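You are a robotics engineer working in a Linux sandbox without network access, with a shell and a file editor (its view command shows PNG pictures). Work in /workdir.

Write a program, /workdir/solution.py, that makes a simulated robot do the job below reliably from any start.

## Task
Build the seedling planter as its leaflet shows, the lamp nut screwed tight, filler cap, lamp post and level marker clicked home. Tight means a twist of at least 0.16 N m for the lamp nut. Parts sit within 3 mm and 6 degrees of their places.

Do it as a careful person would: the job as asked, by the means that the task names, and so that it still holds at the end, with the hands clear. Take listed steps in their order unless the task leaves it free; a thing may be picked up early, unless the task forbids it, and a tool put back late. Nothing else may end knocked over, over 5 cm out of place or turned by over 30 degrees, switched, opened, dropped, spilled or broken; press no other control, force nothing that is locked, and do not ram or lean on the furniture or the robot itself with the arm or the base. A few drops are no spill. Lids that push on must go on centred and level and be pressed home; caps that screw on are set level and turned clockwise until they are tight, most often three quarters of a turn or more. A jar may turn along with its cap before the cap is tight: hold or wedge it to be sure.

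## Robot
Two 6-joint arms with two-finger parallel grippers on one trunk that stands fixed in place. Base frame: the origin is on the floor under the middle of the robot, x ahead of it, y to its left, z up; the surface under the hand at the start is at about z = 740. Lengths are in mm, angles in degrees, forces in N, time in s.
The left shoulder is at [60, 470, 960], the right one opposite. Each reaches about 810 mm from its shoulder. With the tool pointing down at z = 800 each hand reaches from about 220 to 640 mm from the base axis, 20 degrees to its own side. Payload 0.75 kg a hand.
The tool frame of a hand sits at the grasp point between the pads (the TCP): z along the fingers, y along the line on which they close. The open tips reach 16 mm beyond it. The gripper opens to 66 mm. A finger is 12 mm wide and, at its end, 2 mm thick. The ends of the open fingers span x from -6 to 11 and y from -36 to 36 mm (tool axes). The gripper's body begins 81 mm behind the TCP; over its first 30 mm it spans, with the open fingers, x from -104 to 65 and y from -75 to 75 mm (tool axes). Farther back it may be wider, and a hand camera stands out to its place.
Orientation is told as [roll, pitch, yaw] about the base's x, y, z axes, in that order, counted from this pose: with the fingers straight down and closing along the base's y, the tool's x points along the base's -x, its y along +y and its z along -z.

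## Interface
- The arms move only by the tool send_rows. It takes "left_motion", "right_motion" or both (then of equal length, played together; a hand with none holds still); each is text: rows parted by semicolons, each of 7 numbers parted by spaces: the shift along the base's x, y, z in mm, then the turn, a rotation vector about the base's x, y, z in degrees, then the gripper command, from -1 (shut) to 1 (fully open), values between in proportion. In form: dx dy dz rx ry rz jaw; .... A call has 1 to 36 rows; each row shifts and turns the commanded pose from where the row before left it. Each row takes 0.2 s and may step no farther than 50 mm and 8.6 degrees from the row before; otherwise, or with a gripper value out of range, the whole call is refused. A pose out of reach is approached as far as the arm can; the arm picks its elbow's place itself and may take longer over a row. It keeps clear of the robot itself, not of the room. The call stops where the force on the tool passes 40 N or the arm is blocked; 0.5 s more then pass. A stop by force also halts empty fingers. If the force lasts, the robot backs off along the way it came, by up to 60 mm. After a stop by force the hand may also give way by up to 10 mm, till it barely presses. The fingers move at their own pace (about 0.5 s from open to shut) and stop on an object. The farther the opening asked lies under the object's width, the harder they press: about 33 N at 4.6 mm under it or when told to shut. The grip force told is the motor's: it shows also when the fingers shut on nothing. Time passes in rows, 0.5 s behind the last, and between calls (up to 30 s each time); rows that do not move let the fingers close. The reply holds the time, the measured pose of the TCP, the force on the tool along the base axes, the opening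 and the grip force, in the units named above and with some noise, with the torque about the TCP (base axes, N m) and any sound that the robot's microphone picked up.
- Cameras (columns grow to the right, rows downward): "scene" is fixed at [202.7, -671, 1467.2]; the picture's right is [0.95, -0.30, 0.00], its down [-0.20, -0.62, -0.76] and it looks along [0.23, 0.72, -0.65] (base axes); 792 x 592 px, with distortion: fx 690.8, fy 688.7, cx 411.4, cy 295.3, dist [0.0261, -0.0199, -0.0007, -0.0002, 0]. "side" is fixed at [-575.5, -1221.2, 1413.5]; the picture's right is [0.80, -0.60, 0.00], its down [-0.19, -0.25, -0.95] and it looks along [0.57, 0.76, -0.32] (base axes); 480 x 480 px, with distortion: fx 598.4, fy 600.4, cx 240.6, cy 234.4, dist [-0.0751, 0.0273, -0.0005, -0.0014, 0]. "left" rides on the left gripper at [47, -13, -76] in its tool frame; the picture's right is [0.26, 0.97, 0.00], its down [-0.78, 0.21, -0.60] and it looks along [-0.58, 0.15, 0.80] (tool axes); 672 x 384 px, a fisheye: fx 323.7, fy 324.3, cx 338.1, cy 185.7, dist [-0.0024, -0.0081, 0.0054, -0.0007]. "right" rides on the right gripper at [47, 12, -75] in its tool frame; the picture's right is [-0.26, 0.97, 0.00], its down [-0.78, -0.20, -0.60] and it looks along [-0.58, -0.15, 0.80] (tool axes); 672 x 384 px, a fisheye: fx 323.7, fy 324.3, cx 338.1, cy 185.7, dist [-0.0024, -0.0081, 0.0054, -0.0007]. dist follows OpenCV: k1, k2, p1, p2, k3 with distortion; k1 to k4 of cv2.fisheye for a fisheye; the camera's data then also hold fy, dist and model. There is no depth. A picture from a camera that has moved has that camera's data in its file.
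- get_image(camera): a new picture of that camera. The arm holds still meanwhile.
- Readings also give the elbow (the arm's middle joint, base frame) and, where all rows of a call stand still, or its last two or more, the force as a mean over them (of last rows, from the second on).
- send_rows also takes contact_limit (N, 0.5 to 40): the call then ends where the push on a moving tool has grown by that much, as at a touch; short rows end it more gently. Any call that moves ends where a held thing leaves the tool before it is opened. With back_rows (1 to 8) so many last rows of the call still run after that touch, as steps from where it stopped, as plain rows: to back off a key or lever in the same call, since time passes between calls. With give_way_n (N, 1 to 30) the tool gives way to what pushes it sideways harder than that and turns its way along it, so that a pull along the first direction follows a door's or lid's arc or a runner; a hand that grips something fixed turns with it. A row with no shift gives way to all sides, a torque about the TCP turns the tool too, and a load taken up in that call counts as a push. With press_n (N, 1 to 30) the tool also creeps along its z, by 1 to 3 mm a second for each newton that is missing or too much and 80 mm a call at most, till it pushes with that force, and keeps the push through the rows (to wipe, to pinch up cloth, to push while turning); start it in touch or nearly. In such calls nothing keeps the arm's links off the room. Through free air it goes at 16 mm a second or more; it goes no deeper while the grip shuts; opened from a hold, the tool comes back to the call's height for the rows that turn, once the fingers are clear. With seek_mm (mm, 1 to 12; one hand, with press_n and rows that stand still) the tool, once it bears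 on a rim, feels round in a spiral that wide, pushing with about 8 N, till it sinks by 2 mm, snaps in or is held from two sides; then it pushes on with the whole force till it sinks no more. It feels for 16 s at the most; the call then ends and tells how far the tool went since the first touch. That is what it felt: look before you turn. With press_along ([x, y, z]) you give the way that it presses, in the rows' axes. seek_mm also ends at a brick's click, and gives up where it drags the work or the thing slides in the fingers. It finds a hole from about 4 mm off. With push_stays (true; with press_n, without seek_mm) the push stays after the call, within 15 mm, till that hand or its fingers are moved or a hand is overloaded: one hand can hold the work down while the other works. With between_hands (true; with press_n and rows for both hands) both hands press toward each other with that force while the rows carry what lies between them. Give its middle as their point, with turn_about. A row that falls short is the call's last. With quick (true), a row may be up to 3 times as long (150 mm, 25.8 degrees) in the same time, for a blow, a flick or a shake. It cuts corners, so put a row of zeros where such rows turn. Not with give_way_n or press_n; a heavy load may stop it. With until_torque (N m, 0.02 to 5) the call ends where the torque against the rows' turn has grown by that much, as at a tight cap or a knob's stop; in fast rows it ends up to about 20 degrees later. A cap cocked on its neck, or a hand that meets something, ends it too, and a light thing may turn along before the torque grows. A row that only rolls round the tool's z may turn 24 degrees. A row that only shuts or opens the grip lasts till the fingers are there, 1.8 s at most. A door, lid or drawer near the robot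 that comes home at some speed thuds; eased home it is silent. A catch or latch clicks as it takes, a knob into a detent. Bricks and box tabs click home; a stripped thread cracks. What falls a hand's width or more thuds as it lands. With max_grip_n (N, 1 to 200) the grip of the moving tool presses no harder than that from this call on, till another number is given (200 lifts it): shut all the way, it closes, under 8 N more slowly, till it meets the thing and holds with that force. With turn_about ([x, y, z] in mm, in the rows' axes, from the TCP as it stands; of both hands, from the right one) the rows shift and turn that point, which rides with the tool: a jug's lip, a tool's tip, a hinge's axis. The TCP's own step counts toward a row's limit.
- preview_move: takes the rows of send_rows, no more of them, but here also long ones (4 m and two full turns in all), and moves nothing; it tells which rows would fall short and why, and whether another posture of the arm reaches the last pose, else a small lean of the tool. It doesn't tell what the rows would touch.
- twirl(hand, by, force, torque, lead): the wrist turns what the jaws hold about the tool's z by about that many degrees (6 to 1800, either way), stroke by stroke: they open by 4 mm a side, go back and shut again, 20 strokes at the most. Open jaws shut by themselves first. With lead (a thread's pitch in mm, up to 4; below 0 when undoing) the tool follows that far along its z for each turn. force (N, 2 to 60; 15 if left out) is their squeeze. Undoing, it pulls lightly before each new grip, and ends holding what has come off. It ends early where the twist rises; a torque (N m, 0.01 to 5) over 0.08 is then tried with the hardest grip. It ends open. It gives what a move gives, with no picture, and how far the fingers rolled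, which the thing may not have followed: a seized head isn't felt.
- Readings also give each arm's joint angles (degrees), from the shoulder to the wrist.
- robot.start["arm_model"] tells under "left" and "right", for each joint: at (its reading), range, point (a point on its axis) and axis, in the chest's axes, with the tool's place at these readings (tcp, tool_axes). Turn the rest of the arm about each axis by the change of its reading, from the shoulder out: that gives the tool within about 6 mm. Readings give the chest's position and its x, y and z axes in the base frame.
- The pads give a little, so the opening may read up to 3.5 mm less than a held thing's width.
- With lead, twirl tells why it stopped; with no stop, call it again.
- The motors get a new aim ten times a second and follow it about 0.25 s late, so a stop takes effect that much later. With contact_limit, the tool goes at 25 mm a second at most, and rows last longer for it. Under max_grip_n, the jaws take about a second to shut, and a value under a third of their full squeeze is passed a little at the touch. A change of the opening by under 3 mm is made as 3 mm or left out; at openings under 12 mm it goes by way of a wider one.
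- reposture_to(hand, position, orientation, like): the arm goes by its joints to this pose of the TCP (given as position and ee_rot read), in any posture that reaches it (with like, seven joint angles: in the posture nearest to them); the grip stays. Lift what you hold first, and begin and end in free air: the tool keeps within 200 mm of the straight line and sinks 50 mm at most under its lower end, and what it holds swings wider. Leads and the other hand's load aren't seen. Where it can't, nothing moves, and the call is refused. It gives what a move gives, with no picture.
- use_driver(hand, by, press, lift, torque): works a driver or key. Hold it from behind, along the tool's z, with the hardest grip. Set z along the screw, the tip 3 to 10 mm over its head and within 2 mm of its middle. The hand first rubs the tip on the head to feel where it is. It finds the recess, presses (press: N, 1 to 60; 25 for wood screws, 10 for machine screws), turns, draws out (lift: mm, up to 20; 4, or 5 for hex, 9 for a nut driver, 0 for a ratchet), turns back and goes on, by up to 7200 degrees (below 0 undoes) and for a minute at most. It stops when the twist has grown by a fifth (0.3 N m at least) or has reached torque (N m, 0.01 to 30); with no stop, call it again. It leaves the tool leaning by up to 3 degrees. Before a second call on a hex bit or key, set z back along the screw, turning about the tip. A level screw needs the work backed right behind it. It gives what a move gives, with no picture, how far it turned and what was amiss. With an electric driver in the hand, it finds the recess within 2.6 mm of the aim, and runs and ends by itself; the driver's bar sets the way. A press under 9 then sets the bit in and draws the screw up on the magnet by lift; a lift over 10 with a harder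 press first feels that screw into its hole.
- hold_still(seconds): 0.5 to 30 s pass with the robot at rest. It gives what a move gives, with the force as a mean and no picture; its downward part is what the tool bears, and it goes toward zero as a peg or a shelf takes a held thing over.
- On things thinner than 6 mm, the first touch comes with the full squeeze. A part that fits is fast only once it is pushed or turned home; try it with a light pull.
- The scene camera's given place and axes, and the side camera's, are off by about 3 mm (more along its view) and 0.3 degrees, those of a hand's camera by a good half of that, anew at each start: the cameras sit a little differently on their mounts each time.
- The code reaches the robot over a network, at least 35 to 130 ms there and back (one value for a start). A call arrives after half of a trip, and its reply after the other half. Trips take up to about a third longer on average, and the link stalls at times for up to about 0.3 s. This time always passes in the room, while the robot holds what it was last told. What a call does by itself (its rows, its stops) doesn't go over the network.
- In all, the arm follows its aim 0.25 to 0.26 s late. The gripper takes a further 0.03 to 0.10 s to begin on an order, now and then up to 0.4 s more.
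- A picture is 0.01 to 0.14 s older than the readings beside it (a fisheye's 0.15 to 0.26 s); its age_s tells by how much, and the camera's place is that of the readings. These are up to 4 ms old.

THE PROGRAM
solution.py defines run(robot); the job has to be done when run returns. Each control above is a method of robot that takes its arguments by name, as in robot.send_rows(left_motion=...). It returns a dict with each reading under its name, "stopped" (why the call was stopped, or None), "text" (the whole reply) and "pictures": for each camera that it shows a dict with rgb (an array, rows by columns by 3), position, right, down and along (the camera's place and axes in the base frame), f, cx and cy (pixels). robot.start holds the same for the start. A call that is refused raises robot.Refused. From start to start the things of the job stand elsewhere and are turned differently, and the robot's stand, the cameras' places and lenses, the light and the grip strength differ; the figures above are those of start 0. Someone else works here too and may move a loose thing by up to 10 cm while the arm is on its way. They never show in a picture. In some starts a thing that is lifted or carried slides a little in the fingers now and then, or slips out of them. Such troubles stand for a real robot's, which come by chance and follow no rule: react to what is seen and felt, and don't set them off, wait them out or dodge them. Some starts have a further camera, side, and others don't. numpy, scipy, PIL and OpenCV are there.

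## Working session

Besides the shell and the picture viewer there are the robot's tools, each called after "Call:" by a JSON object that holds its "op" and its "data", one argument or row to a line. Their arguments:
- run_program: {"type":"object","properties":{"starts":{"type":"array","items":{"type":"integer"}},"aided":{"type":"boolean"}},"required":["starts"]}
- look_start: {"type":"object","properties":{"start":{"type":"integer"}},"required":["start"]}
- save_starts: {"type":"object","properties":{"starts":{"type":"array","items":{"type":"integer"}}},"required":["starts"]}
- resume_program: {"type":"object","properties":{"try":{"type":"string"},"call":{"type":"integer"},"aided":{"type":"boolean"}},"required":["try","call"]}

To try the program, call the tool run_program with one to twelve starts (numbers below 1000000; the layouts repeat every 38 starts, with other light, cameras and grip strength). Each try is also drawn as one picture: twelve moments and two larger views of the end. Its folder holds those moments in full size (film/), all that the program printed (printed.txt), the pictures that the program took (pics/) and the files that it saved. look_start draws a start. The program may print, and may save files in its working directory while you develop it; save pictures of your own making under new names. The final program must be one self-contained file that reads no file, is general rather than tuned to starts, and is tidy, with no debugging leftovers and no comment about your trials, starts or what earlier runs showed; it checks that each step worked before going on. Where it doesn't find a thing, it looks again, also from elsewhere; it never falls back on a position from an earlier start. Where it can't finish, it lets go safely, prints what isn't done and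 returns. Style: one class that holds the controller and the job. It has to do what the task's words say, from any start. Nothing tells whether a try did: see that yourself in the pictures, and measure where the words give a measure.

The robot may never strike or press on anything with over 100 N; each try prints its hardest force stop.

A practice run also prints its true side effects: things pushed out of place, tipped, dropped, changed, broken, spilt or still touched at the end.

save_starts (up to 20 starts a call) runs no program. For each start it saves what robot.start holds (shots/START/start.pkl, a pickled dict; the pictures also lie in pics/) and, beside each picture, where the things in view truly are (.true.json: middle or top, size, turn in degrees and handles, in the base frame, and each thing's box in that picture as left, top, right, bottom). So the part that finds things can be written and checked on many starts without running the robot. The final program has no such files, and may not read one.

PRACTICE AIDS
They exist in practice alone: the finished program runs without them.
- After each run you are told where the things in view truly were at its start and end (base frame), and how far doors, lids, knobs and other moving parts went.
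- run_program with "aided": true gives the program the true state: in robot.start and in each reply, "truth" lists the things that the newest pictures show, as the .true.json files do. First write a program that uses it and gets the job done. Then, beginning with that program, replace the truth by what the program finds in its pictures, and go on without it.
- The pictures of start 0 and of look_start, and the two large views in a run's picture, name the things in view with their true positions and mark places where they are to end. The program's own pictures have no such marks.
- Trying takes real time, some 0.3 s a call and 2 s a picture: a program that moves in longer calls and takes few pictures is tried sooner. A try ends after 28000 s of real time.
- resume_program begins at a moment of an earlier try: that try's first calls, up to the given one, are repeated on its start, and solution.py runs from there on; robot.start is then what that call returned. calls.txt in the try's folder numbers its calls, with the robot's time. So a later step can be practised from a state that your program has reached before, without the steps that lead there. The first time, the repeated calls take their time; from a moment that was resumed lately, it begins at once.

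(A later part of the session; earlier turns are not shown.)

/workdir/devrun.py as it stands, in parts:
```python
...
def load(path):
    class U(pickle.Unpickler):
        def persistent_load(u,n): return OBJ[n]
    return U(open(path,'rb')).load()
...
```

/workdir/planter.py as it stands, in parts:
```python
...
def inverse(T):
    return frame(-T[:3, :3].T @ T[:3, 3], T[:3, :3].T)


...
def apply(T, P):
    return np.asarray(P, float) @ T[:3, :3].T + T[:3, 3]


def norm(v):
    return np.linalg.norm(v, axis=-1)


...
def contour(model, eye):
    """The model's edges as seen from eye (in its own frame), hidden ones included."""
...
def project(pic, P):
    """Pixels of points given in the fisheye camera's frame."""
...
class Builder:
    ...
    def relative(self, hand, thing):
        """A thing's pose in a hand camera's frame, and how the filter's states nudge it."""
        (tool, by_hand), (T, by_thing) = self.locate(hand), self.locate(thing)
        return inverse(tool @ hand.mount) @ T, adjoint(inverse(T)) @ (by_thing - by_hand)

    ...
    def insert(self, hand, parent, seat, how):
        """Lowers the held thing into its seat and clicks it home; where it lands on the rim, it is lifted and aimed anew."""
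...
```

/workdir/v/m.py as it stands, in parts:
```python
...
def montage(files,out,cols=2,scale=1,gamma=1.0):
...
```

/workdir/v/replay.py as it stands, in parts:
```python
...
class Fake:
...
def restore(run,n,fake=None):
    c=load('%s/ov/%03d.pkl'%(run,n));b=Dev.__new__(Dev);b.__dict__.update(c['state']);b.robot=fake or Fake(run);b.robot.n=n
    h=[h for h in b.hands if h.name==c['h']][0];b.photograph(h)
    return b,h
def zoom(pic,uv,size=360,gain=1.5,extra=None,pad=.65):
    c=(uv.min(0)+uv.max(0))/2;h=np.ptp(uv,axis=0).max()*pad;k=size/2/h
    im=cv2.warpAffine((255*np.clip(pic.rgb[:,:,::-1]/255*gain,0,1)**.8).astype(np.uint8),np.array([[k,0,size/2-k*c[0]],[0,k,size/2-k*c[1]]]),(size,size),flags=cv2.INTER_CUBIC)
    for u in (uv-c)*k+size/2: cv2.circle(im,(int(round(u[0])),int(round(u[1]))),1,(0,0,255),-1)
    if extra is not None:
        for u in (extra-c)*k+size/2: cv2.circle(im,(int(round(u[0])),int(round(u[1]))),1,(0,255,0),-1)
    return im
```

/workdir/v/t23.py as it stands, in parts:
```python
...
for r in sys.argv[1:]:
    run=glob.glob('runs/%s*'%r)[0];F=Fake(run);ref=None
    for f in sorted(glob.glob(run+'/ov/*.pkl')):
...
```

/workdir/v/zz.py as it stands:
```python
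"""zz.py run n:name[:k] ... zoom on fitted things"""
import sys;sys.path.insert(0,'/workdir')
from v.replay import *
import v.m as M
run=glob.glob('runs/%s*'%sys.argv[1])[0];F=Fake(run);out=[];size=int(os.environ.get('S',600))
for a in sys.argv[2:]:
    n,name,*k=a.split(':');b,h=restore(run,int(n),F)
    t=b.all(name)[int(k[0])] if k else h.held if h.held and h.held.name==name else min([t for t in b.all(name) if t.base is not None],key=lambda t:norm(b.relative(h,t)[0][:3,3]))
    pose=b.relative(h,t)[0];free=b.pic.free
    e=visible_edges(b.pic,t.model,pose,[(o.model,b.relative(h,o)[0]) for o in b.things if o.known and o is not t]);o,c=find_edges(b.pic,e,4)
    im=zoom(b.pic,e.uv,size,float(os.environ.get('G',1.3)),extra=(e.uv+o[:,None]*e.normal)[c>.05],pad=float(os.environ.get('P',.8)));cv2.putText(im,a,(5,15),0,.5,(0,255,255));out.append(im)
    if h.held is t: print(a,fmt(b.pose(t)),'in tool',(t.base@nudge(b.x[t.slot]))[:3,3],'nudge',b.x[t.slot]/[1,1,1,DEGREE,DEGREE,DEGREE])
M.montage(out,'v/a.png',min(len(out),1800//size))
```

```bash
cd /workdir && cat src/1_geo.py src/2_eye.py
```

```text
"""Builds the seedling planter with two soft arms and their hand cameras.

Models of the parts are fitted to the edges in the hand cameras' pictures. One Kalman filter holds the
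parts' poses and the errors of the arms' readings. The arms are driven in joint space, ahead of their
friction. Lengths are in mm; angles are in radians, but yaw and tilt are in degrees.
"""
import itertools
import math
from types import SimpleNamespace as Bag

import cv2
import numpy as np
from scipy.linalg import block_diag
from scipy.spatial.transform import Rotation

TABLE = 740.0
DEGREE = math.pi / 180
UP = np.array([0.0, 0.0, 1.0])
QUADRANTS = np.array([(-1, -1), (-1, 1), (1, -1), (1, 1)])


# ---------------------------------------------------------------- poses

def skew(v):
    return np.array([[0, -v[2], v[1]], [v[2], 0, -v[0]], [-v[1], v[0], 0]])


def turn(v):
    """Rotation matrix of a rotation vector."""
    return cv2.Rodrigues(np.array(v, float))[0]


def frame(p=(0, 0, 0), R=None):
    T = np.eye(4)
    T[:3, 3] = p
    if R is not None:
        T[:3, :3] = R
    return T


def upright(x, y, z=TABLE, yaw=0.0):
    return frame((x, y, z), turn((0, 0, yaw * DEGREE)))


def nudge(v):
    """The pose of a shift and a rotation vector."""
    return frame(v[:3], turn(v[3:]))


def inverse(T):
    return frame(-T[:3, :3].T @ T[:3, 3], T[:3, :3].T)


def difference(A, B):
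    """The nudge that leads from pose A to pose B, in A's axes."""
    T = inverse(A) @ B
    return np.r_[T[:3, 3], Rotation.from_matrix(T[:3, :3]).as_rotvec()]


def adjoint(T):
    """Carries a small nudge from T's frame to its parent's."""
    A = np.zeros((6, 6))
    A[:3, :3] = A[3:, 3:] = T[:3, :3]
    A[:3, 3:] = skew(T[:3, 3]) @ T[:3, :3]
    return A


def apply(T, P):
    return np.asarray(P, float) @ T[:3, :3].T + T[:3, 3]


def norm(v):
    return np.linalg.norm(v, axis=-1)


def unit(v):
    return v / (norm(v)[..., None] + 1e-12)


def yaw_of(T):
    return math.atan2(T[1, 0], T[0, 0]) / DEGREE


def lean_of(T):
    """The angle between a pose's z and its parent's, in degrees."""
    return math.acos(np.clip(T[2, 2], -1, 1)) / DEGREE


def wrap(angle, period=360.0):
    return (angle + period / 2) % period - period / 2


def pointing(yaw, tilt):
    """The tool's orientation, its fingers swung from straight down toward yaw by tilt."""
    return frame(R=turn((0, 0, yaw * DEGREE)) @ turn((0, (180 - tilt) * DEGREE, 0)))


# ---------------------------------------------------------------- shapes

# Per colour: log brightness, log red/blue and log greenness, each against the table top; then their spreads.
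COLOURS = ['table', 'white', 'black', 'brown', 'blue', 'red', 'green', 'clear', 'wood', 'steel']
TINTS = np.array([(-0.1, 0, 0), (0.25, 0.24, -0.015), (-1.15, 0.08, -0.01), (-0.8, 0.6, -0.01), (-0.4, -0.85, 0.07),
                  (-0.4, 1.25, -0.45), (-0.3, -0.03, 0.19), (-0.05, 0.11, 0.012), (-0.2, 0.9, 0.05),
                  (-0.15, 0.08, -0.01)])
SPREADS = np.array([(0.3, 0.032, 0.018), (0.3, 0.05, 0.022), (0.35, 0.09, 0.05), (0.35, 0.15, 0.045), (0.35, 0.3, 0.08),
                    (0.4, 0.35, 0.2), (0.4, 0.08, 0.07), (0.25, 0.035, 0.02), (0.35, 0.2, 0.06), (0.3, 0.04, 0.02)])
STEEL = COLOURS.index('steel')
TO_TINT = np.array([(1 / 3, 1 / 3, 1 / 3), (1, 0, -1), (-0.5, 1, -0.5)], np.float32)


def lathe(colour, profile, at=(0, 0), core=(0, 0)):
    """A body, or with colour None a hollow: a rising profile of (radius, height, bevel) swept round a rectangle."""
    profile = np.array([(*row, 0)[:3] for row in profile], float)
    at, core = np.array(at, float), np.array(core, float)
    half = core + profile[:, 0].max()
    return Bag(colour=colour, profile=profile, at=at, core=core,
               lo=np.r_[at - half, profile[0, 1]], hi=np.r_[at + half, profile[-1, 1]])


def rod(colour, radius, z, at=(0, 0), bevel=0.0):
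    return lathe(colour, [(radius, z[0]), (radius, z[1], bevel)], at)


def block(colour, half, z, at=(0, 0), bevel=0.0):
    corner = max(bevel, 0.2)
    return lathe(colour, [(corner, z[0], bevel), (corner, z[1], bevel)], at, np.subtract(half, corner))


def filled(parts, P):
    """For each point the number (from 1) of the part that it lies in, else 0."""
    out = np.zeros(P.shape[:-1], int)
    x, y, z = P[..., 0], P[..., 1], P[..., 2]
    for i, part in enumerate(parts):
        lo, hi = part.lo, part.hi
        hit = (z > lo[2]) & (z < hi[2]) & (x > lo[0]) & (x < hi[0]) & (y > lo[1]) & (y < hi[1])
        off = np.maximum(abs(np.c_[x[hit], y[hit]] - part.at) - part.core, 0)
        hit[hit] = np.hypot(*off.T) < np.interp(z[hit], part.profile[:, 1], part.profile[:, 0])
        out[hit] = i + 1 if part.colour else 0
    return out


def distance(parts, P):
    """About how far each point lies outside the parts; hollows are open upward."""
    out = np.full(len(P), np.inf)
    for part in parts:
        off = abs(P[:, :2] - part.at) - part.core
        side = np.hypot(*np.maximum(off, 0).T) + np.minimum(off.max(1), 0) - part.profile[:, 0].max()
        below = part.lo[2] - P[:, 2]
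        if part.colour:
            end = np.maximum(below, P[:, 2] - part.hi[2])
            out = np.minimum(out, np.hypot(np.maximum(side, 0), np.maximum(end, 0)) + np.clip(side, end, None).clip(None, 0))
        else:
            out = np.maximum(out, -np.maximum(side, below))
    return out


def ring(part, radius):
    """Points round a part at that radius from its core, and their outward directions."""
    t = np.linspace(0, 2 * np.pi, int(np.clip(radius * 4.5, 20, 44)) * (radius > 2.5), endpoint=False) + 0.05
    out = [np.c_[np.cos(t), np.sin(t)]]
    points = [np.sign(out[0]) * part.core]
    for a, b in ((0, 1), (1, 0)):
        n = int(min(part.core[b] / 1.2, 12 + part.core[b] / 5))
        along = np.outer((np.arange(n) * 2 + 1 - n) / max(n, 1), np.eye(2)[b] * part.core)
        for side in (-1, 1):
            out.append(np.tile(np.eye(2)[a] * side, (n, 1)))
            points.append(out[-1] * part.core + along)
    out = np.vstack(out)
    return part.at + np.vstack(points) + radius * out, out


def shape(*parts):
    """A thing's model: its parts, those of their edges that lie on its surface, and their flanks."""
    edges, flanks = [], []
    for i, part in enumerate(parts):
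        rz = part.profile[:, :2]
        steps = np.diff(np.vstack([[-1, rz[0, 1]], rz, [-1, rz[-1, 1]]]), axis=0)
        faces = unit(np.c_[steps[:, 1], -steps[:, 0]])
        for k, (radius, z, bevel) in enumerate(part.profile):
            P, out = ring(part, radius)
            one = np.ones((len(P), 1))
            if faces[k] @ faces[k + 1] < 0.9:
                edges.append(np.c_[P, z * one, out * faces[k, 0], one * faces[k, 1],
                                   out * faces[k + 1, 0], one * faces[k + 1, 1], bevel * one])
            if k and part.colour and steps[k, 1] > 4:
                free = rz[k - 1, 1] + part.profile[k - 1, 2], z - bevel
                n = int(min((free[1] - free[0]) / 2.2, 30)) + 1
                for height in np.linspace(*free, 2 * n + 1)[1::2]:
                    for corner in np.unique(QUADRANTS * np.sign(part.core), axis=0):
                        flanks.append([*(part.at + corner * part.core), np.interp(height, rz[:, 1], rz[:, 0]), height,
                                       *faces[k], *corner, i])
    E = np.vstack(edges)
    around = QUADRANTS[:, :1] * E[:, None, 3:6] + QUADRANTS[:, 1:] * E[:, None, 6:9]
    inside = filled(parts, E[:, None, :3] + 0.3 * around)
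    colours = np.array([0] + [COLOURS.index(p.colour or 'table') for p in parts])
    count = (inside > 0).sum(1)
    seam = (count == 3) & np.array([len(set(c)) > 2 for c in colours[inside]])
    keep = (count == 1) | seam
    E, inside, seam = E[keep], inside[keep], seam[keep]
    signs = np.where(seam[:, None], QUADRANTS[inside.argmin(1)], -QUADRANTS[inside.argmax(1)])
    lo, hi = np.min([p.lo for p in parts], 0), np.max([p.hi for p in parts], 0)
    return Bag(parts=parts, colours=colours, lo=lo, hi=hi, middle=(lo + hi) / 2, size=norm(hi - lo) / 2,
               P=E[:, :3], n1=E[:, 3:6] * signs[:, :1], n2=E[:, 6:9] * signs[:, 1:], bevel=E[:, 9] * ~seam, seam=seam,
               part=inside.max(1), flanks=np.tile(flanks, (2, 1)))


def obstacle(model, pose):
    return model, inverse(pose), apply(pose, model.middle)


def contour(model, eye):
    """The model's edges as seen from eye (in its own frame), hidden ones included."""
    view = unit(eye - model.P)
    a, b = (model.n1 * view).sum(1), (model.n2 * view).sum(1)
    outline = (a * b < 0) & ~model.seam
    across = unit(np.cross(np.cross(model.n1, model.n2), view))
    middle = unit(model.n1 + model.n2)
    across *= np.where((across * middle).sum(1) < 0, -1, 1)[:, None]
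    bulge = np.where(outline[:, None], across, middle)
    P = model.P + model.bevel[:, None] * (bulge - model.n1 - model.n2)
    x, y, r, z, nr, nz, cx, cy, part = model.flanks.T
    cos = (r + nz / nr * (z - eye[2])) / (np.hypot(eye[0] - x, eye[1] - y) + 1e-6)
    t = np.arctan2(eye[1] - y, eye[0] - x) + np.arccos(np.clip(cos, -1, 1)) * np.repeat([-1, 1], len(x) // 2)
    c, s = np.cos(t), np.sin(t)
    normal = np.c_[nr * c, nr * s, nz]
    crease = (np.minimum(a, b) > 0.06) & (model.bevel < 1.6)
    return Bag(P=np.vstack([P, np.c_[x + r * c, y + r * s, z]]), across=np.vstack([across, normal]),
               lift=np.vstack([0.6 * bulge + 0.5 * model.bevel[:, None] * middle, 0.6 * normal]),
               outline=np.r_[outline, np.ones(len(x), bool)], part=np.r_[model.part, part.astype(int) + 1],
               seen=np.r_[outline | crease, (abs(cos) < 0.97) & (c * cx >= 0) & (s * cy >= 0)])


def pierced(model, A, B):
    """For the lines from the points A to B: the first part of the model that each meets (from 1), else 0."""
    d = B - A + 1e-9
    t0, t1 = (model.lo - A) / d, (model.hi - A) / d
    near = np.clip(np.minimum(t0, t1).max(1), 0, 1)
    far = np.clip(np.maximum(t0, t1).min(1), 0, 1)
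    hit = np.flatnonzero(far > near)
    out = np.zeros(len(A), int)
    if len(hit):
        n = int(np.clip(model.size, 20, 56))
        t = near[hit, None] + (far - near)[hit, None] * ((np.arange(n) + 0.5) / n) ** 1.3
        inside = filled(model.parts, A[hit, None] + t[..., None] * d[hit, None])
        out[hit] = inside[np.arange(len(hit)), (inside > 0).argmax(1)]
    return out


# ---------------------------------------------------------------- pictures

MOUNT = frame((47.23, -12.4, -75.65), Rotation.from_matrix(
    [[0.256, -0.7758, -0.5767], [0.9667, 0.2054, 0.1527], [0, -0.5966, 0.8025]]).as_matrix())
MOUNTS = {'left': MOUNT, 'right': np.diag([1, -1, 1, 1.0]) @ MOUNT @ np.diag([-1, 1, 1, 1.0])}
# A finger in the tool's frame, y counted outward from its pad: two convex hulls, and three sharp edges.
FINGER_HULLS = [np.array([(-1.2, 0, 16), (9, 0, 16.3), (-1.2, 2.4, 16), (8.5, 2.4, 16), (-28, 7.5, -60), (22, 6, -47),
                          (21.5, 26, -45), (-28, 26, -60), (22, 6, -66), (22, 26, -66)]),
                np.array([(x, y, z) for y in (4.5, 25.5)
                          for x, z in ((22, -43), (29, -46), (32, -51), (31, -57), (24, -61), (22, -72), (0, -66))])]
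FINGER_EDGES = [((-2.39, 0.32, 12.6), (-20.83, 5.38, -39), 30), ((9.28, 3.83, 12.5), (16.47, 18.31, -22.5), 24),
                ((7.8, 0.13, 16.23), (1.2, 0, 15.97), 8)]


def project(pic, P):
    """Pixels of points given in the fisheye camera's frame."""
    k = pic.dist
    r = np.hypot(P[..., 0], P[..., 1]) + 1e-9
    t = np.minimum(np.arctan2(r, P[..., 2]), 1.6)
    t2 = t * t
    bent = t * (1 + t2 * (k[0] + t2 * (k[1] + t2 * (k[2] + t2 * k[3]))))
    return P[..., :2] * (bent / r)[..., None] * pic.focal + pic.centre


def rays(pic, uv):
    """Unit rays of pixels, in the camera's frame."""
    m = (uv - pic.centre) / pic.focal
    for _ in range(3):
        t = norm(m)[:, None] + 1e-9
        P = np.c_[m * np.sin(t) / t, np.cos(t)]
        m = m + (uv - project(pic, P)) / pic.focal
    return P


def pixels(pic, uv):
    """Rows and columns of the nearest pixels."""
    height, width = pic.free.shape
    return (uv[..., 1] + 0.5).astype(int).clip(0, height - 1), (uv[..., 0] + 0.5).astype(int).clip(0, width - 1)


def picture(data, mount, gap):
    """A hand camera's reply, with the pixels that neither the fingers nor the lens's rim hide."""
    rgb = np.asarray(data['rgb']) + np.float32(3)
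    pic = Bag(rgb=rgb, focal=np.array([data['f'], data['fy']]), centre=np.array([data['cx'], data['cy']]),
              dist=np.array(data['dist']))
    rows, columns = np.indices(rgb.shape[:2])
    mask = (np.hypot(columns - pic.centre[0], rows - pic.centre[1]) > 345).astype(np.uint8)
    mask[[0, -1]] = mask[:, [0, -1]] = 1
    t = np.linspace(0, 1, 7)[:, None, None, None]
    for side in (1, -1):
        for hull in FINGER_HULLS:
            P = apply(inverse(mount), (hull + [0, gap / 2, 0]) * [1, side, 1])
            lines = project(pic, P[:, None] + t * (P - P[:, None])).round().astype(np.int32)
            for a, b, c in itertools.combinations(range(len(P)), 3):
                cv2.fillPoly(mask, [np.vstack([lines[:, a, b], lines[:, b, c], lines[:, c, a]])], 1)
    pic.free = cv2.dilate(mask, np.ones((7, 7), np.uint8)) == 0
    return pic


def table_colour(pic, about, reach):
    """Log brightness, redness and greenness of the lit table top, sought within reach of about; None if little is seen."""
    tint = np.log(cv2.GaussianBlur(pic.rgb, (0, 0), 1.5)[pic.free][::3]) @ TO_TINT.T
    tint = tint[(abs(tint[:, 1] - about[1]) < reach) & (abs(tint[:, 2] - about[2]) < 0.06) & (tint[:, 0] > 3.9)]
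    if len(tint) < 2500:
        return None
    counts, bins = np.histogram(tint[:, 1], 45, (-0.55, -0.1))
    tint = tint[abs(tint[:, 1] - bins[np.convolve(counts, np.ones(5), 'same').argmax()] - 0.005) < 0.04]
    return np.median(tint[tint[:, 0] >= np.median(tint[:, 0])], 0) if len(tint) else None


def develop(pic, table):
    """Adds the picture's colours, balanced on the table top, and each pixel's chance of being each colour."""
    rgb = pic.rgb / np.float32(np.exp(np.linalg.solve(TO_TINT, table)))
    pic.linear = cv2.GaussianBlur(rgb, (0, 0), 0.7) @ TO_TINT.T
    tint = cv2.split(np.log(cv2.GaussianBlur(rgb, (0, 0), 1.1)) @ TO_TINT.T)
    odds = np.zeros((len(COLOURS), *pic.free.shape), np.float32)
    for i in range(STEEL):
        miss = sum(((layer - float(m)) / float(s)) ** 2 for layer, m, s in zip(tint, TINTS[i], SPREADS[i]))
        odds[i] = 1 / float(SPREADS[i].prod()) / np.square(np.square(1 + miss / 10) * (1 + miss / 10))
    pic.chance = odds / (odds.sum(0) + 0.5)
    pic.chance[STEEL] = pic.chance[COLOURS.index('white')] + pic.chance[COLOURS.index('clear')]


def visible_edges(pic, model, pose, others=()):
    """The seen edges of a model at pose (camera's frame) and the colours on both sides; others are (model, pose)."""
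    eye = inverse(pose)[:3, 3]
    c = contour(model, eye)
    uv = project(pic, apply(pose, c.P))
    start = c.P + c.lift
    bare = np.flatnonzero(c.seen)
    bare = bare[pierced(model, start[bare], eye) == 0]
    i = bare[pic.free[pixels(pic, uv[bare])]]
    end = start + 300 * unit(c.P - eye)
    behind = np.zeros(len(start), int)
    for other, place in others:
        there = inverse(place) @ pose
        i = i[pierced(other, apply(there, start[i]), apply(there, eye)) == 0]
        hit = other.colours[pierced(other, apply(there, start[i]), apply(there, end[i]))]
        behind[i] = np.where(hit > 0, hit, behind[i])
    hit = model.colours[pierced(model, start[i], end[i])]
    inner, outer = model.colours[c.part[i]], np.where(hit > 0, hit, behind[i])
    return placed(pic, pose, Bag(P=c.P[i], across=c.across[i], inner=inner, outer=outer, outline=c.outline[i],
                                 border=c.outline[i] & (inner != outer), share=len(i) / max(len(bare), 1)))


def placed(pic, pose, edges):
    """Gives edges their pixels and normals at pose, and how far each moves along its normal with a nudge of the pose."""
    P, across = apply(pose, edges.P), edges.across @ pose[:3, :3].T
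    edges.uv = project(pic, P)
    slope = (project(pic, P[:, None] + 0.01 * np.eye(3)) - edges.uv[:, None]) / 0.01
    along = np.einsum('nij,ni->nj', slope, np.cross(across, P))
    normal = unit(np.c_[-along[:, 1], along[:, 0]])
    edges.normal = normal * np.sign(np.einsum('nij,ni,nj->n', slope, across, normal))[:, None]
    moves = np.einsum('nij,nj->ni', slope, edges.normal) @ pose[:3, :3]
    edges.moves = np.c_[moves, np.cross(edges.P, moves)]
    return edges


def find_edges(pic, edges, reach):
    """How far along its normal each edge truly lies (pixels), and how clear it is (0 to 1)."""
    steps = np.arange(-reach - 1.5, reach + 1.6, 0.5)
    side = np.c_[-edges.normal[:, 1], edges.normal[:, 0]][:, None]
    spots = edges.uv[:, None] + steps[:, None] * edges.normal[:, None]
    line = sum(cv2.remap(pic.linear, (spots + k * side).astype(np.float32), None, cv2.INTER_LINEAR,
                         borderMode=cv2.BORDER_REPLICATE) for k in (-1.2, 0, 1.2)) / 3
    drop = line[:, :-4] - line[:, 4:]
    light = np.exp(TINTS[:, :1])
    colours = np.c_[light, light * TINTS[:, 1:]]
    key = unit((colours[edges.inner] - colours[edges.outer]) * [0.12, 0.6, 1]) * [0.3, 0.8, 1]
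    plain = ~edges.border | (edges.inner == STEEL)
    # Among other parts the shade washes colours out, so there the step in brightness counts by itself too.
    shaded = 0.2 * drop[..., 0] * np.sign(key[:, :1]) * (edges.outer[:, None] > 0)
    strength = np.where(plain[:, None], 0.25 * abs(drop[..., 0]), np.maximum((drop * key[:, None]).sum(2), shaded))
    a, b, c = strength[:, :-2], strength[:, 1:-1], strength[:, 2:]
    score = ((b >= a) & (b > c)) * np.clip(b, 0, 0.06) * np.exp(-0.5 * (steps[3:-3] / (0.6 * reach)) ** 2)
    rows, best = np.arange(len(score)), score.argmax(1)
    a, b, c = a[rows, best], b[rows, best], c[rows, best]
    offset = steps[3:-3][best] + 0.25 * np.clip((a - c) / (a - 2 * b + c - 1e-9), -1, 1)
    return offset, (score[rows, best] > 0) * np.clip((b - 0.008) / 0.04, 0, 1) * np.where(plain, 0.5, 1)


def contrast(pic, edges, chosen, shifts, depth):
    """For each shift (pixels): how well the chosen edges part their own colour from the rest, from -1 to 1."""
    i = np.flatnonzero(chosen & (edges.inner != STEEL))
    i = i[::len(i) // 90 + 1]
    inside, outside = (pixels(pic, edges.uv[i] + shifts[:, None] + k * depth * edges.normal[i]) for k in (-1, 1))
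    step = pic.chance[(edges.inner[i], *inside)] - pic.chance[(edges.inner[i], *outside)]
    return (step * pic.free[inside] * pic.free[outside]).sum(1) / max(len(i), 1)


def fit(pic, model, pose, spread, others=()):
    """Fits a model to the picture from pose (camera's frame), whose nudge has the covariance spread.

    Gives the pose found, what the picture alone tells about a nudge of it, and how well it fits; None if out of view.
    """
    edges = visible_edges(pic, model, pose, others)
    if edges.border.sum() < 10:
        return None
    doubt = 3 * np.sqrt(((edges.moves @ spread) * edges.moves).sum(1).max())
    move = np.zeros(6)
    if doubt > 4:
        steps = np.linspace(-1, 1, 2 * int(min(doubt, 18)) + 1) * min(doubt, 70)
        shifts = np.stack(np.meshgrid(steps, steps), -1).reshape(-1, 2)
        score = contrast(pic, edges, edges.border, shifts, 1 + steps[1] - steps[0]) - 0.15 * (norm(shifts) / doubt) ** 2
        weighted = edges.moves.T * 5 / len(edges.P)
        move = spread @ np.linalg.solve(np.eye(6) + weighted @ edges.moves @ spread,
                                        weighted @ edges.normal @ shifts[score.argmax()])
    first = min(doubt, 4 + 40 * model.size / norm(apply(pose, model.middle)), 14)
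    for k, reach in enumerate([r for r in (14, 10, 7, 5) if r <= first] + [4, 3, 2, 2]):
        found = pose @ nudge(move)
        if doubt > 4 and (k == 0 or reach == 3):
            edges = visible_edges(pic, model, found, others)
            if edges.border.sum() < 10:
                return None
        offset, clear = find_edges(pic, placed(pic, found, edges), reach)
        weight = clear / (1 + (3 * offset / reach) ** 2) ** 2 / max(0.5, reach / 3) ** 2
        # The last column lets the whole outline swell, as blur and errors of the model make it seem to.
        swell = edges.outline * (0.25 + 0.1 * norm(edges.moves[:, :3]))
        moves = np.c_[edges.moves, swell]
        sums = (moves.T * weight) @ np.c_[moves, offset]
        sums = sums[:6] - np.outer(sums[:6, 6], sums[6]) / (sums[6, 6] + 1)
        weights, pull = sums[:, :6], sums[:, 7]
        move = spread @ np.linalg.solve(np.eye(6) + weights @ spread, pull + weights @ move)
    close = (abs(offset) < 0.8 + 0.25 * norm(edges.moves[:, :3])) & (clear > 0.1)
    # Borders in the shade of other parts may not show, so those against the table can vouch for the fit alone.
    score, support, parting = max((close[chosen].mean() + max(parting, 0) / 2, close[chosen].mean(), parting)
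                                  for chosen in (edges.border, edges.border & (edges.outer == 0))
                                  if chosen.sum() >= min(20, edges.border.sum())
                                  for parting in contrast(pic, edges, chosen, np.zeros((1, 2)), 2.5))
    return Bag(pose=found, weights=weights, pull=pull, edges=edges, count=edges.border.sum(), share=edges.share,
               support=support, contrast=parting, score=score)


def fit_mount(pic, mount, gap):
    """The camera's true pose on the tool, from the open fingers' edges in its picture."""
    P = np.vstack([np.linspace(a, b, n) for a, b, n in FINGER_EDGES])
    along = np.vstack([np.tile(np.subtract(b, a), (n, 1)) for a, b, n in FINGER_EDGES])
    P, along, out = (np.vstack([v, v * [1, -1, 1]]) for v in (P + [0, gap / 2, 0], along, P - [4, 2, 0]))
    across = np.cross(along, P - mount[:3, 3])
    black = np.full(len(P), COLOURS.index('black'))
    edges = Bag(P=P, across=unit(across * (across * out).sum(1)[:, None]), inner=black, outer=0 * black, border=black > 0)
    prior = np.diag(np.array([1.5, 1.5, 1.8, 0.002, 0.002, 0.002]) ** -2.0)
    move = np.zeros(6)
    for reach in (16, 14, 10, 6, 4, 3, 2, 2):
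        found = mount @ nudge(move)
        offset, clear = find_edges(pic, placed(pic, inverse(found), edges), reach)
        moves = -edges.moves @ adjoint(found)
        weighted = moves.T * clear / (1 + (2 * offset / reach) ** 2) ** 2 / max(0.7, reach / 4) ** 2
        move = move + np.linalg.solve(weighted @ moves + prior, weighted @ offset - prior @ move)
    return mount @ nudge(move)


def silhouette(pic, model, pose):
    """About the pixels that a model covers at pose (camera's frame), with a margin."""
    covered, uv = np.zeros(pic.free.shape, np.uint8), project(pic, apply(pose, model.P)).astype(np.int32)
    for part in np.unique(model.part):
        cv2.fillConvexPoly(covered, cv2.convexHull(uv[model.part == part]), 1)
    return cv2.dilate(covered, np.ones((5, 5), np.uint8)) > 0


def grain(pic):
    """The direction of the edge at each pixel, as a doubled angle, so that it is the same in any light."""
    level = np.log(cv2.GaussianBlur(pic.rgb, (0, 0), 1.2) + np.float32(8))
    slope = cv2.Sobel(level, -1, 1, 0) + 1j * cv2.Sobel(level, -1, 0, 1)
    doubled = (slope * slope).sum(2) / ((abs(slope) ** 2).sum(2) + 0.15)
    return np.dstack([doubled.real, doubled.imag]).astype(np.float32)


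def unmoved(before, now):
    """Whether a patch of an earlier picture's grain fits the present grain best where it was."""
    fits = cv2.matchTemplate(np.pad(now, ((12, 12), (12, 12), (0, 0))), before, cv2.TM_CCORR)
    return fits[11:14, 11:14].max() >= max(fits.max(), 0.35 * (before ** 2).sum())


def patches(pic, camera, chance, height, cell, swell):
    """The likely pixels, cast onto a level plane: the middles of the cells of each connected patch."""
    rows, columns = np.nonzero(cv2.blur(chance, (3, 3))[::2, ::2] > 0.55)
    sight = rays(pic, 2.0 * np.c_[columns, rows]) @ camera[:3, :3].T
    sight = sight[sight[:, 2] < -0.3]
    spots = camera[:2, 3] + sight[:, :2] * ((height - camera[2, 3]) / sight[:, 2:])
    grid = np.zeros((np.ptp(WORK_AREA, axis=0) // cell + 1).astype(int), np.uint8)
    grid[tuple(((spots[within(spots, WORK_AREA)] - WORK_AREA[0]) // cell).astype(int).T)] = 1
    count, labels = cv2.connectedComponents(cv2.dilate(grid, np.ones((2 * swell + 1,) * 2, np.uint8)))
    return [(np.argwhere(labels == k) + 0.5) * cell + WORK_AREA[0] for k in range(1, count)
            if 0.15 < grid[labels == k].sum() / 100]


def guesses(pic, camera, model, rests, unknown):
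    """Poses on the table, the likeliest first, at which the model's outline would bound its colours among unknown."""
    body = model.parts[0]
    seed, size = (body.lo + body.hi) / 2, norm(body.hi - body.lo) / 2
    cell = np.clip(min(size / 10, (body.hi - body.lo)[0] / 4), 2, 9)
    own = pic.chance[np.unique(model.colours)[1:]].sum(0)
    found = []
    for spots in patches(pic, camera, pic.chance[model.colours[1]] * unknown, apply(rests[0], seed)[2], cell, 2):
        spots = spots[::len(spots) // 900 + 1]
        for rest in rests:
            shifts = np.c_[spots - apply(rest, seed)[:2], np.zeros(len(spots))]
            eye = apply(inverse(rest), camera[:3, 3] - np.median(shifts, 0))
            c = contour(model, eye)
            i = np.flatnonzero(c.outline & c.seen & ((model.colours[c.part] != STEEL) | (c.part == 1)))
            i = i[::len(i) // 90 + 1]
            start, sight = c.P[i] + c.lift[i], 300 * unit(c.P[i] - eye)
            i = i[pierced(model, start, start - sight) + pierced(model, start, start + sight) == 0]
            inside, outside = (pixels(pic, project(pic, apply(inverse(camera), shifts[:, None] + apply(rest, P))))
                               for P in (c.P[i] - cell * c.across[i], c.P[i] + cell * c.across[i]))
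            step = np.where(pic.free[inside] & pic.free[outside], own[inside] * unknown[inside] - own[outside], 0.15)
            score = step.sum(1) / max(len(i), 1)
            found += [(score[k], frame(shifts[k]) @ rest) for k in np.argsort(-score)[:40] if score[k] > 0.3]
    poses = []
    for _, pose in sorted(found, key=lambda entry: -entry[0]):
        if all(norm(apply(pose, seed) - apply(p, seed)) > size or np.trace(p[:3, :3].T @ pose[:3, :3]) < 0.9 for p in poses):
            poses.append(pose)
    return poses[:6]


def within(P, area):
    return ((P[..., :2] > area[0]) & (P[..., :2] < area[1])).all(-1)
```

```bash
cd /workdir && python - <<'E'
import pickle
L=pickle.load(open('runs/032_start41/log.pkl','rb'))
for l in L:
    if 448<=l['n']<=460 and l['name']=='send_rows':
        r=l['r'];print(l['n'],r['right_position'],r['right_ee_rot'],r['right_contact_force'],r['right_ft_torque'],r['right_finger_gap'],r['right_grip_force'],r.get('heard'))
        if l['n']==451: print(l['kw']['right_motion'].replace(';','\n'))
E
awk '/^#349 PICK/,/^#368 PICK/' runs/032_start41/printed.txt | cut -c1-200 | grep -v drive; G=1.8 P=1.3 S=600 python v/zz.py 032_start41 368:plug:2 452:plug:2 459:plug:2 426:plug:2 452:dome 452:pot:3
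```

```text
448 [732.3, -278.8, 768.7] [6.7, 37.1, -141.0] [9.5, 1.7, 0.4] [0.0, 0.22, 0.04] 45.4 8.9 None
449 [731.2, -281.0, 786.8] [6.7, 36.4, -141.2] [2.7, 0.5, -7.9] [0.12, -0.25, -0.06] 45.4 8.7 None
451 [503.4, 37.0, 857.8] [6.3, 35.9, -82.8] [11.8, 5.6, 6.9] [-0.14, 0.28, 0.08] 45.4 9.1 None
-1.5154 -2.1471 6.0020 -0.4151 0.5513 -0.1670 -1.0000
0.9381 0.0580 21.4763 0.1081 -0.4733 -0.0685 -1.0000
-1.5167 -0.6916 32.3953 0.0033 -0.0147 -0.1487 -1.0000
-11.7084 29.9349 13.2776 -0.4295 0.3124 4.3611 -1.0000
-10.0770 18.8717 -16.6106 -0.6276 1.4909 2.9874 -1.0000
-10.0770 18.8717 -16.6106 -0.6276 1.4909 2.9874 -1.0000
-19.3306 37.5180 -1.1686 -0.3577 0.4121 6.0513 -1.0000
-21.5608 36.2934 -0.8829 -0.2687 0.3164 6.1169 -1.0000
-23.7191 34.9296 -0.5905 -0.1690 0.2283 6.1787 -1.0000
-25.7967 33.4302 -0.2921 -0.0591 0.1490 6.2366 -1.0000
-27.7849 31.7992 0.0118 0.0605 0.0795 6.2905 -1.0000
-29.6751 30.0412 0.3206 0.1892 0.0210 6.3405 -1.0000
-31.4589 28.1615 0.6336 0.3262 -0.0254 6.3863 -1.0000
-21.0497 17.0081 0.5725 0.2847 -0.0342 4.1156 -1.0000
-10.7722 8.1874 0.3353 0.1651 -0.0210 2.0639 -1.0000
-0.5512 -0.2224 -8.9348 -0.1205 0.0860 -0.0742 -1.0000
-0.0139 -0.0099 -1.7337 -0.0038 -0.0011 0.0081 -1.0000
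0.0000 0.0000 0.0000 0.0000 0.0000 0.0000 -1.0000
453 [497.5, 39.2, 860.8] [15.0, 37.5, -76.9] [20.1, 10.9, 2.5] [-0.16, 0.18, 0.07] 45.2 9.0 None
454 [495.5, 38.6, 850.6] [14.2, 37.5, -77.4] [0.8, -6.8, 8.9] [0.22, -0.24, -0.33] 45.6 10.1 None
455 [495.9, 37.1, 848.4] [13.6, 37.3, -77.7] [6.3, -4.5, 12.1] [-0.1, 0.33, 0.0] 45.6 10.2 None
456 [492.6, 37.5, 839.7] [13.3, 36.6, -77.4] [12.6, 1.4, 10.1] [0.01, 0.26, -0.04] 45.1 7.9 None
457 [489.8, 38.0, 838.9] [12.9, 36.4, -77.2] [15.3, 4.2, -1.6] [0.32, -0.14, -0.32] 44.9 7.5 None
458 [488.6, 39.7, 816.0] [4.4, 35.0, -82.1] [-13.2, -14.4, 5.2] [0.28, -0.24, -0.17] 42.6 9.4 None
460 [469.8, 26.6, 837.8] [2.5, 15.7, -83.6] [-6.2, -12.2, 4.1] [0.33, -0.04, 0.09] 42.1 8.6 None
#349 PICK plug (596.0,472.1,740.5 y-0.0 l0.1) left cost 0.5 tilt 20 [   2.   37.    1.  -10.   34. -154.]
#351  look l plug[0.52/0.82/44] d=[-0.9  0.1  0.   0.  -0.  -0. ]
#356  grip 0 gap 26.5 F 33.4
#358  look l plug[0.81/0.42/27] d=[-0.6  0.4 -0.7 -0.1 -0.1  0. ]
#361  look l plug[0.90/0.73/71] d=[-0.9 -0.8  2.3 -0.9 -1.3  0.1] deck[1.00/0.86/55] d=[-0.3 -0.4 -0.  -0.   0.   0.1]
#364  look l plug[] d=[ 0.1  0.   0.   0.  -0.   0. ] deck[0.97/0.85/52] d=[ 1.1 -1.5 -2.3 -0.5 -0.2  0. ]
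#364  miss plug [-1.3  1.1 28.4  0.2  0.4 -0. ]
#365  miss plug [ 0.8 -0.2  6.8  0.2  0.1 -0.1]
#366  grip 38 gap 38.1 F 0.0
#368  look l plug[1.00/0.80/44] d=[-1.3  1.8  3.  -0.3 -0.3  0. ] deck[0.98/0.90/64] d=[-0.9  1.4  2.3  0.3  0.4  0. ]
#368  miss plug [-0.3  0.4  0.  -0.6 -0.7 -0. ]
#368 CHECKPOINT fit_in dome t=649 real 943
#368 PICK dome (432.7,-400.2,740.1 y-0.0 l0.0) right cost 0.0 tilt 0 [11. 26. 24. -3. 40. 51.]Traceback (most recent call last):
  File "/workdir/v/zz.py", line 10, in <module>
    e=visible_edges(b.pic,t.model,pose,[(o.model,b.relative(h,o)[0]) for o in b.things if o.known and o is not t]);o,c=find_edges(b.pic,e,4)
                                                                                                                       ~~~~~~~~~~^^^^^^^^^^^
  File "/workdir/planter.py", line 372, in find_edges
    line = sum(cv2.remap(pic.linear, (spots + k * side).astype(np.float32), None, cv2.INTER_LINEAR,
           ~~~^^^^^^^^^^^^^^^^^^^^^^^^^^^^^^^^^^^^^^^^^^^^^^^^^^^^^^^^^^^^^^^^^^^^^^^^^^^^^^^^^^^^^
                         borderMode=cv2.BORDER_REPLICATE) for k in (-1.2, 0, 1.2)) / 3
                         ^^^^^^^^^^^^^^^^^^^^^^^^^^^^^^^^^^^^^^^^^^^^^^^^^^^^^^^^^
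  File "/workdir/planter.py", line 372, in <genexpr>
    line = sum(cv2.remap(pic.linear, (spots + k * side).astype(np.float32), None, cv2.INTER_LINEAR,
               ~~~~~~~~~^^^^^^^^^^^^^^^^^^^^^^^^^^^^^^^^^^^^^^^^^^^^^^^^^^^^^^^^^^^^^^^^^^^^^^^^^^^
                         borderMode=cv2.BORDER_REPLICATE) for k in (-1.2, 0, 1.2)) / 3
                         ^^^^^^^^^^^^^^^^^^^^^^^^^^^^^^^^
cv2.error: OpenCV(4.12.0) /io/opencv/modules/imgproc/src/imgwarp.cpp:1703: error: (-215:Assertion failed) !_map1.empty() in function 'remap'
```

View /workdir/v/a.png

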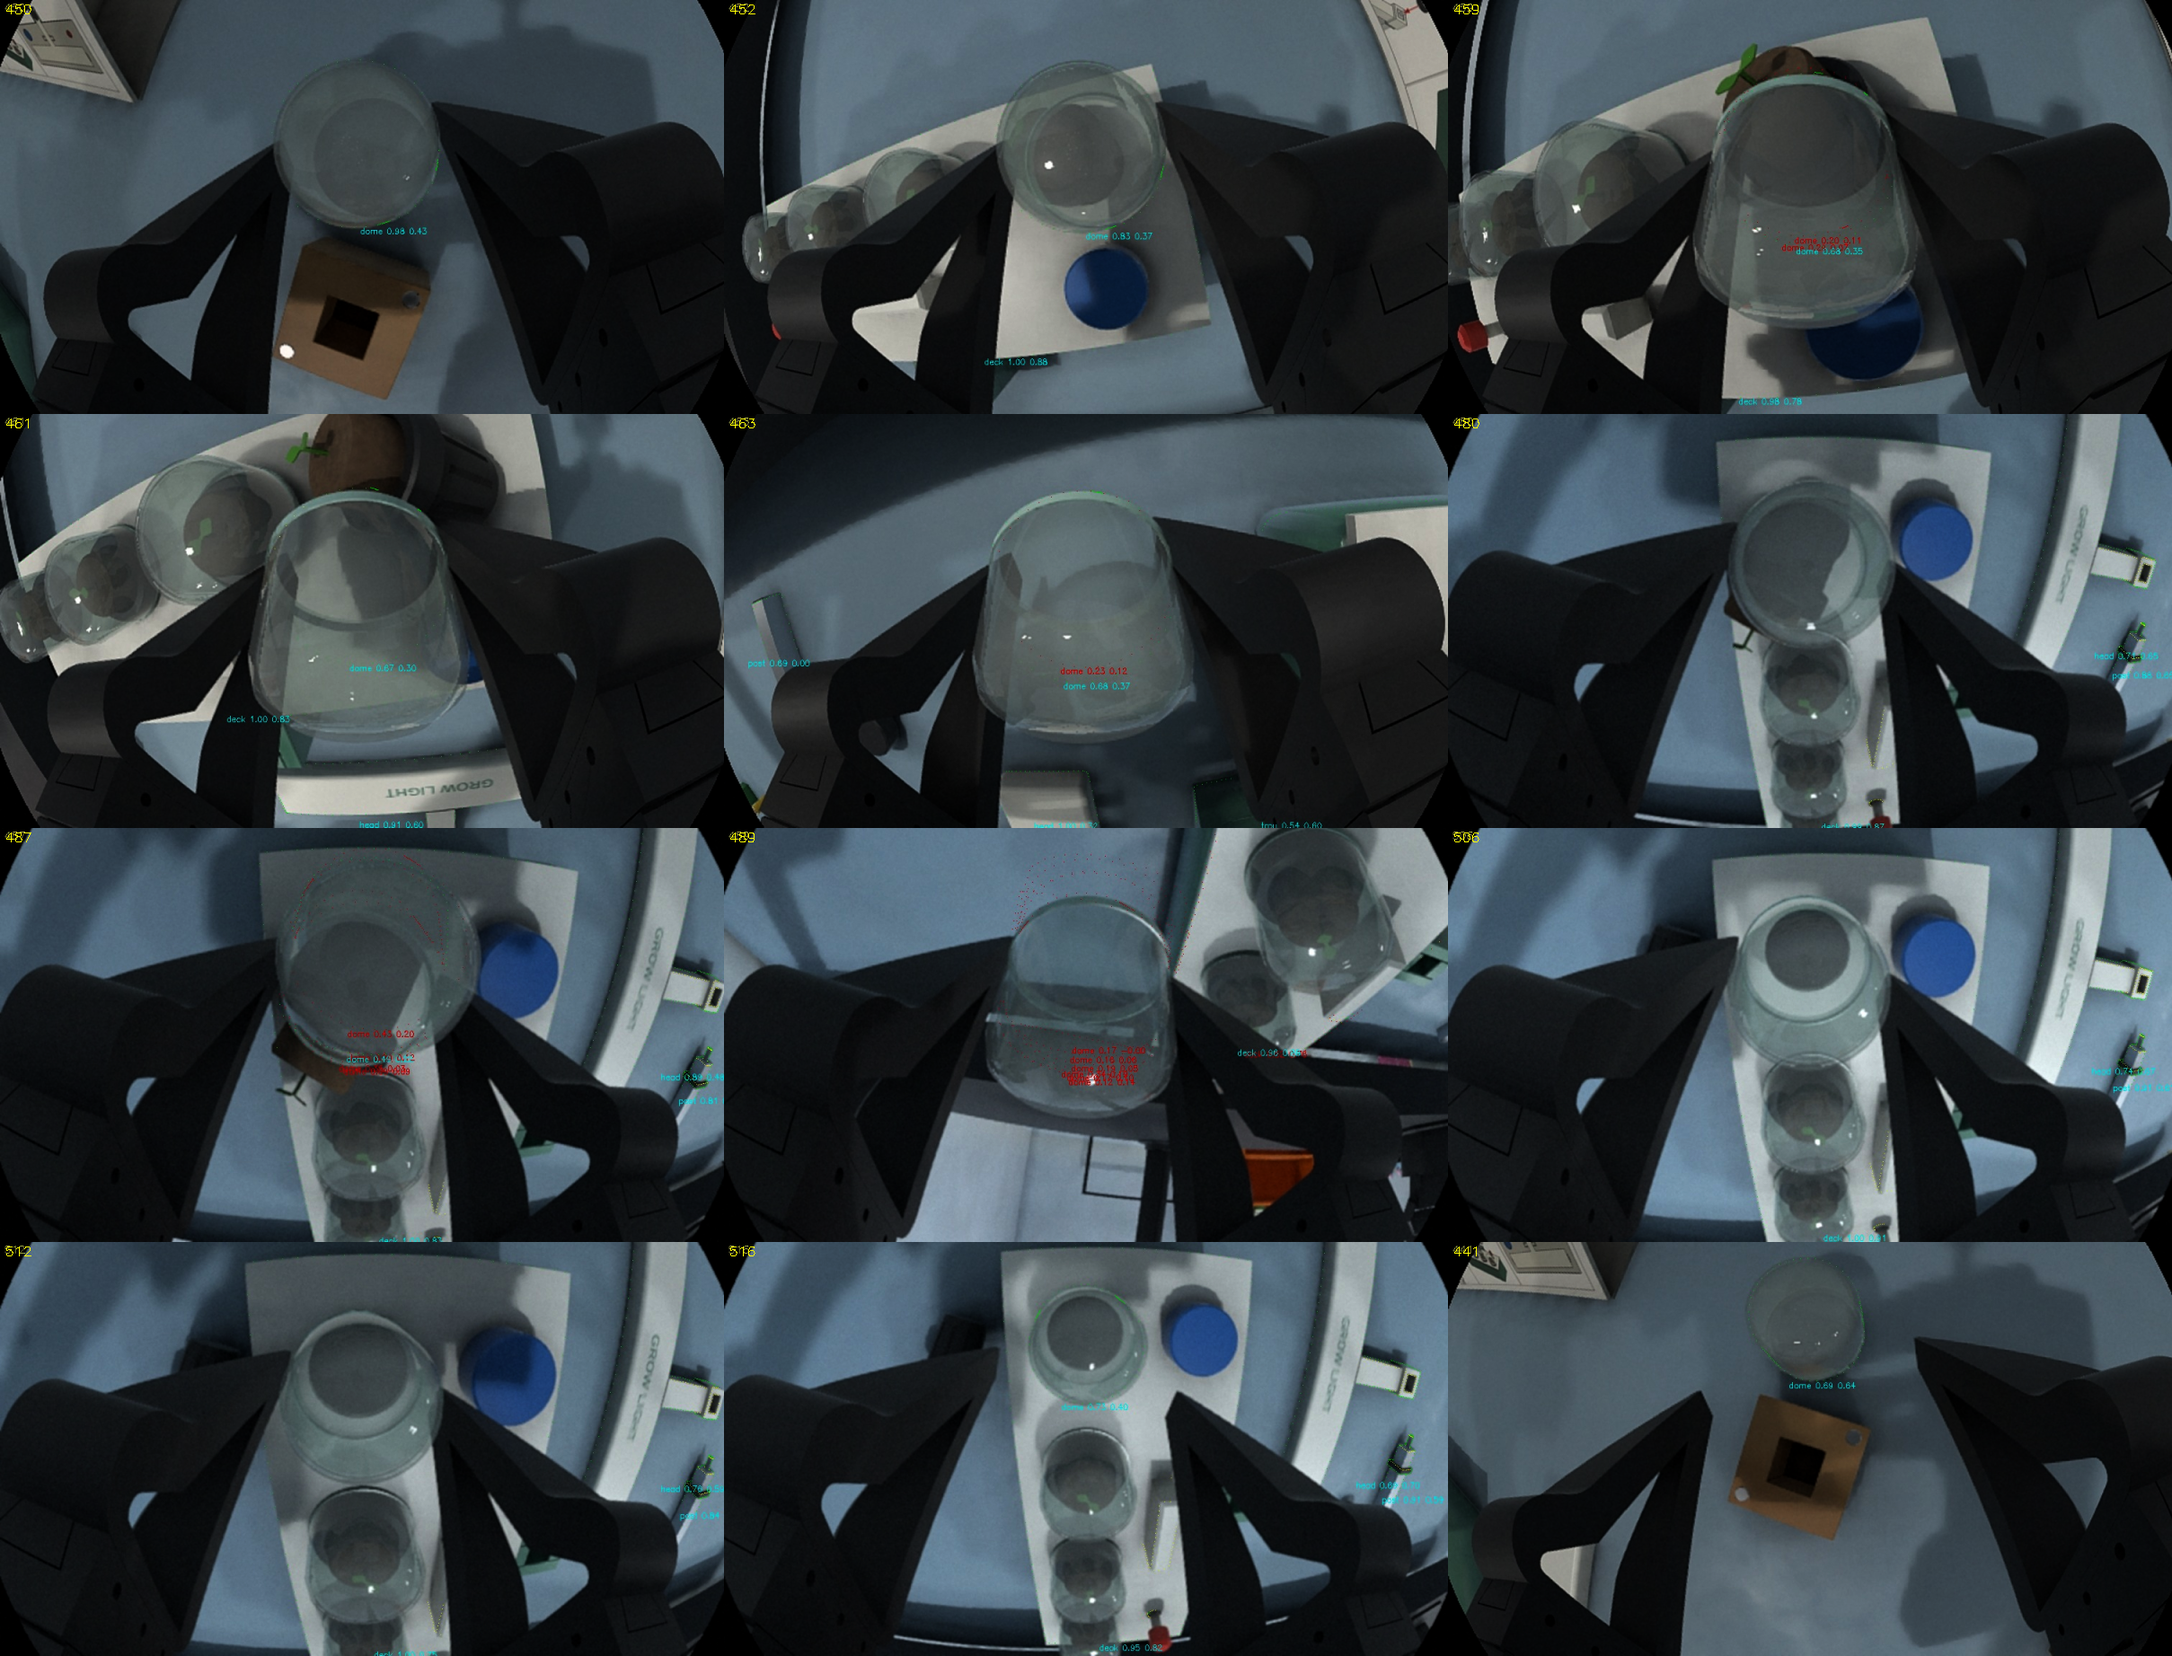

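```bash
cd /workdir && cat > v/zo.py <<'E'
"""zo.py run n:name[@seat index] ... zoom with model points drawn, hidden ones too"""
import sys;sys.path.insert(0,'/workdir')
from v.replay import *
import v.m as M
run=glob.glob('runs/%s*'%sys.argv[1])[0];F=Fake(run);out=[];size=int(os.environ.get('S',600))
for a in sys.argv[2:]:
    n,name,*k=a.split(':');b,h=restore(run,int(n),F)
    t=b.all(name)[int(k[0])] if k else h.held if h.held and h.held.name==name else min([t for t in b.all(name) if t.base is not None],key=lambda t:norm(b.relative(h,t)[0][:3,3]))
    pose=b.relative(h,t)[0];c=contour(t.model,inverse(pose)[:3,3]);uv=project(b.pic,apply(pose,c.P[c.seen]))
    im=zoom(b.pic,uv,size,float(os.environ.get('G',1.3)),pad=float(os.environ.get('P',.8)));cv2.putText(im,a,(5,15),0,.5,(0,255,255));out.append(im)
M.montage(out,'v/a.png',min(len(out),1500//size))
E
G=1.8 P=1.4 S=500 python v/zo.py 032_start41 368:plug 452:plug 459:plug; python - <<'E'
import json,glob
t=json.load(open(glob.glob('/workdir/shots/3/pics/*scene.true.json')[0]))
for e in (t if isinstance(t,list) else t.get('things',t)):
    if 'plug' in str(e) or 'dome' in str(e): print(e)
E
```

```text
{'name': 'seedling plug', 'centre': [339.0, 442.0, 770.0], 'size': [29.0, 29.0, 61.0], 'yaw': -87.0, 'tilt': 0, 'foot_top_z': [740.0, 801.0], 'box': [290, 146, 305, 163]}
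{'name': 'grow dome', 'centre': [443.0, -327.0, 760.0], 'size': [47.0, 47.0, 41.0], 'yaw': -103.0, 'tilt': 0, 'foot_top_z': [740.0, 781.0], 'box': [459, 451, 488, 483]}
{'name': 'seedling plug', 'centre': [419.0, 470.0, 770.0], 'size': [29.0, 29.0, 61.0], 'yaw': -7.0, 'tilt': 0, 'foot_top_z': [740.0, 801.0], 'box': [321, 130, 335, 154]}
{'name': 'grow dome', 'centre': [431.0, -400.0, 760.0], 'size': [47.0, 47.0, 41.0], 'yaw': -99.0, 'tilt': 0, 'foot_top_z': [740.0, 781.0], 'box': [470, 496, 501, 529]}
{'name': 'seedling plug', 'centre': [594.0, 469.0, 770.0], 'size': [29.0, 29.0, 61.0], 'yaw': 33.0, 'tilt': 0, 'foot_top_z': [740.0, 801.0], 'box': [393, 111, 406, 136]}
{'name': 'grow dome', 'centre': [565.0, -410.0, 760.0], 'size': [47.0, 47.0, 41.0], 'yaw': -111.0, 'tilt': 0, 'foot_top_z': [740.0, 781.0], 'box': [546, 473, 579, 506]}
{'name': 'seedling plug', 'centre': [532.0, 511.0, 770.0], 'size': [29.0, 29.0, 61.0], 'yaw': 30.0, 'tilt': 0, 'foot_top_z': [740.0, 801.0], 'box': [363, 106, 375, 131]}
{'name': 'grow dome', 'centre': [743.0, -279.0, 760.0], 'size': [47.0, 47.0, 41.0], 'yaw': -78.0, 'tilt': 0, 'foot_top_z': [740.0, 781.0], 'box': [601, 372, 631, 398]}
```

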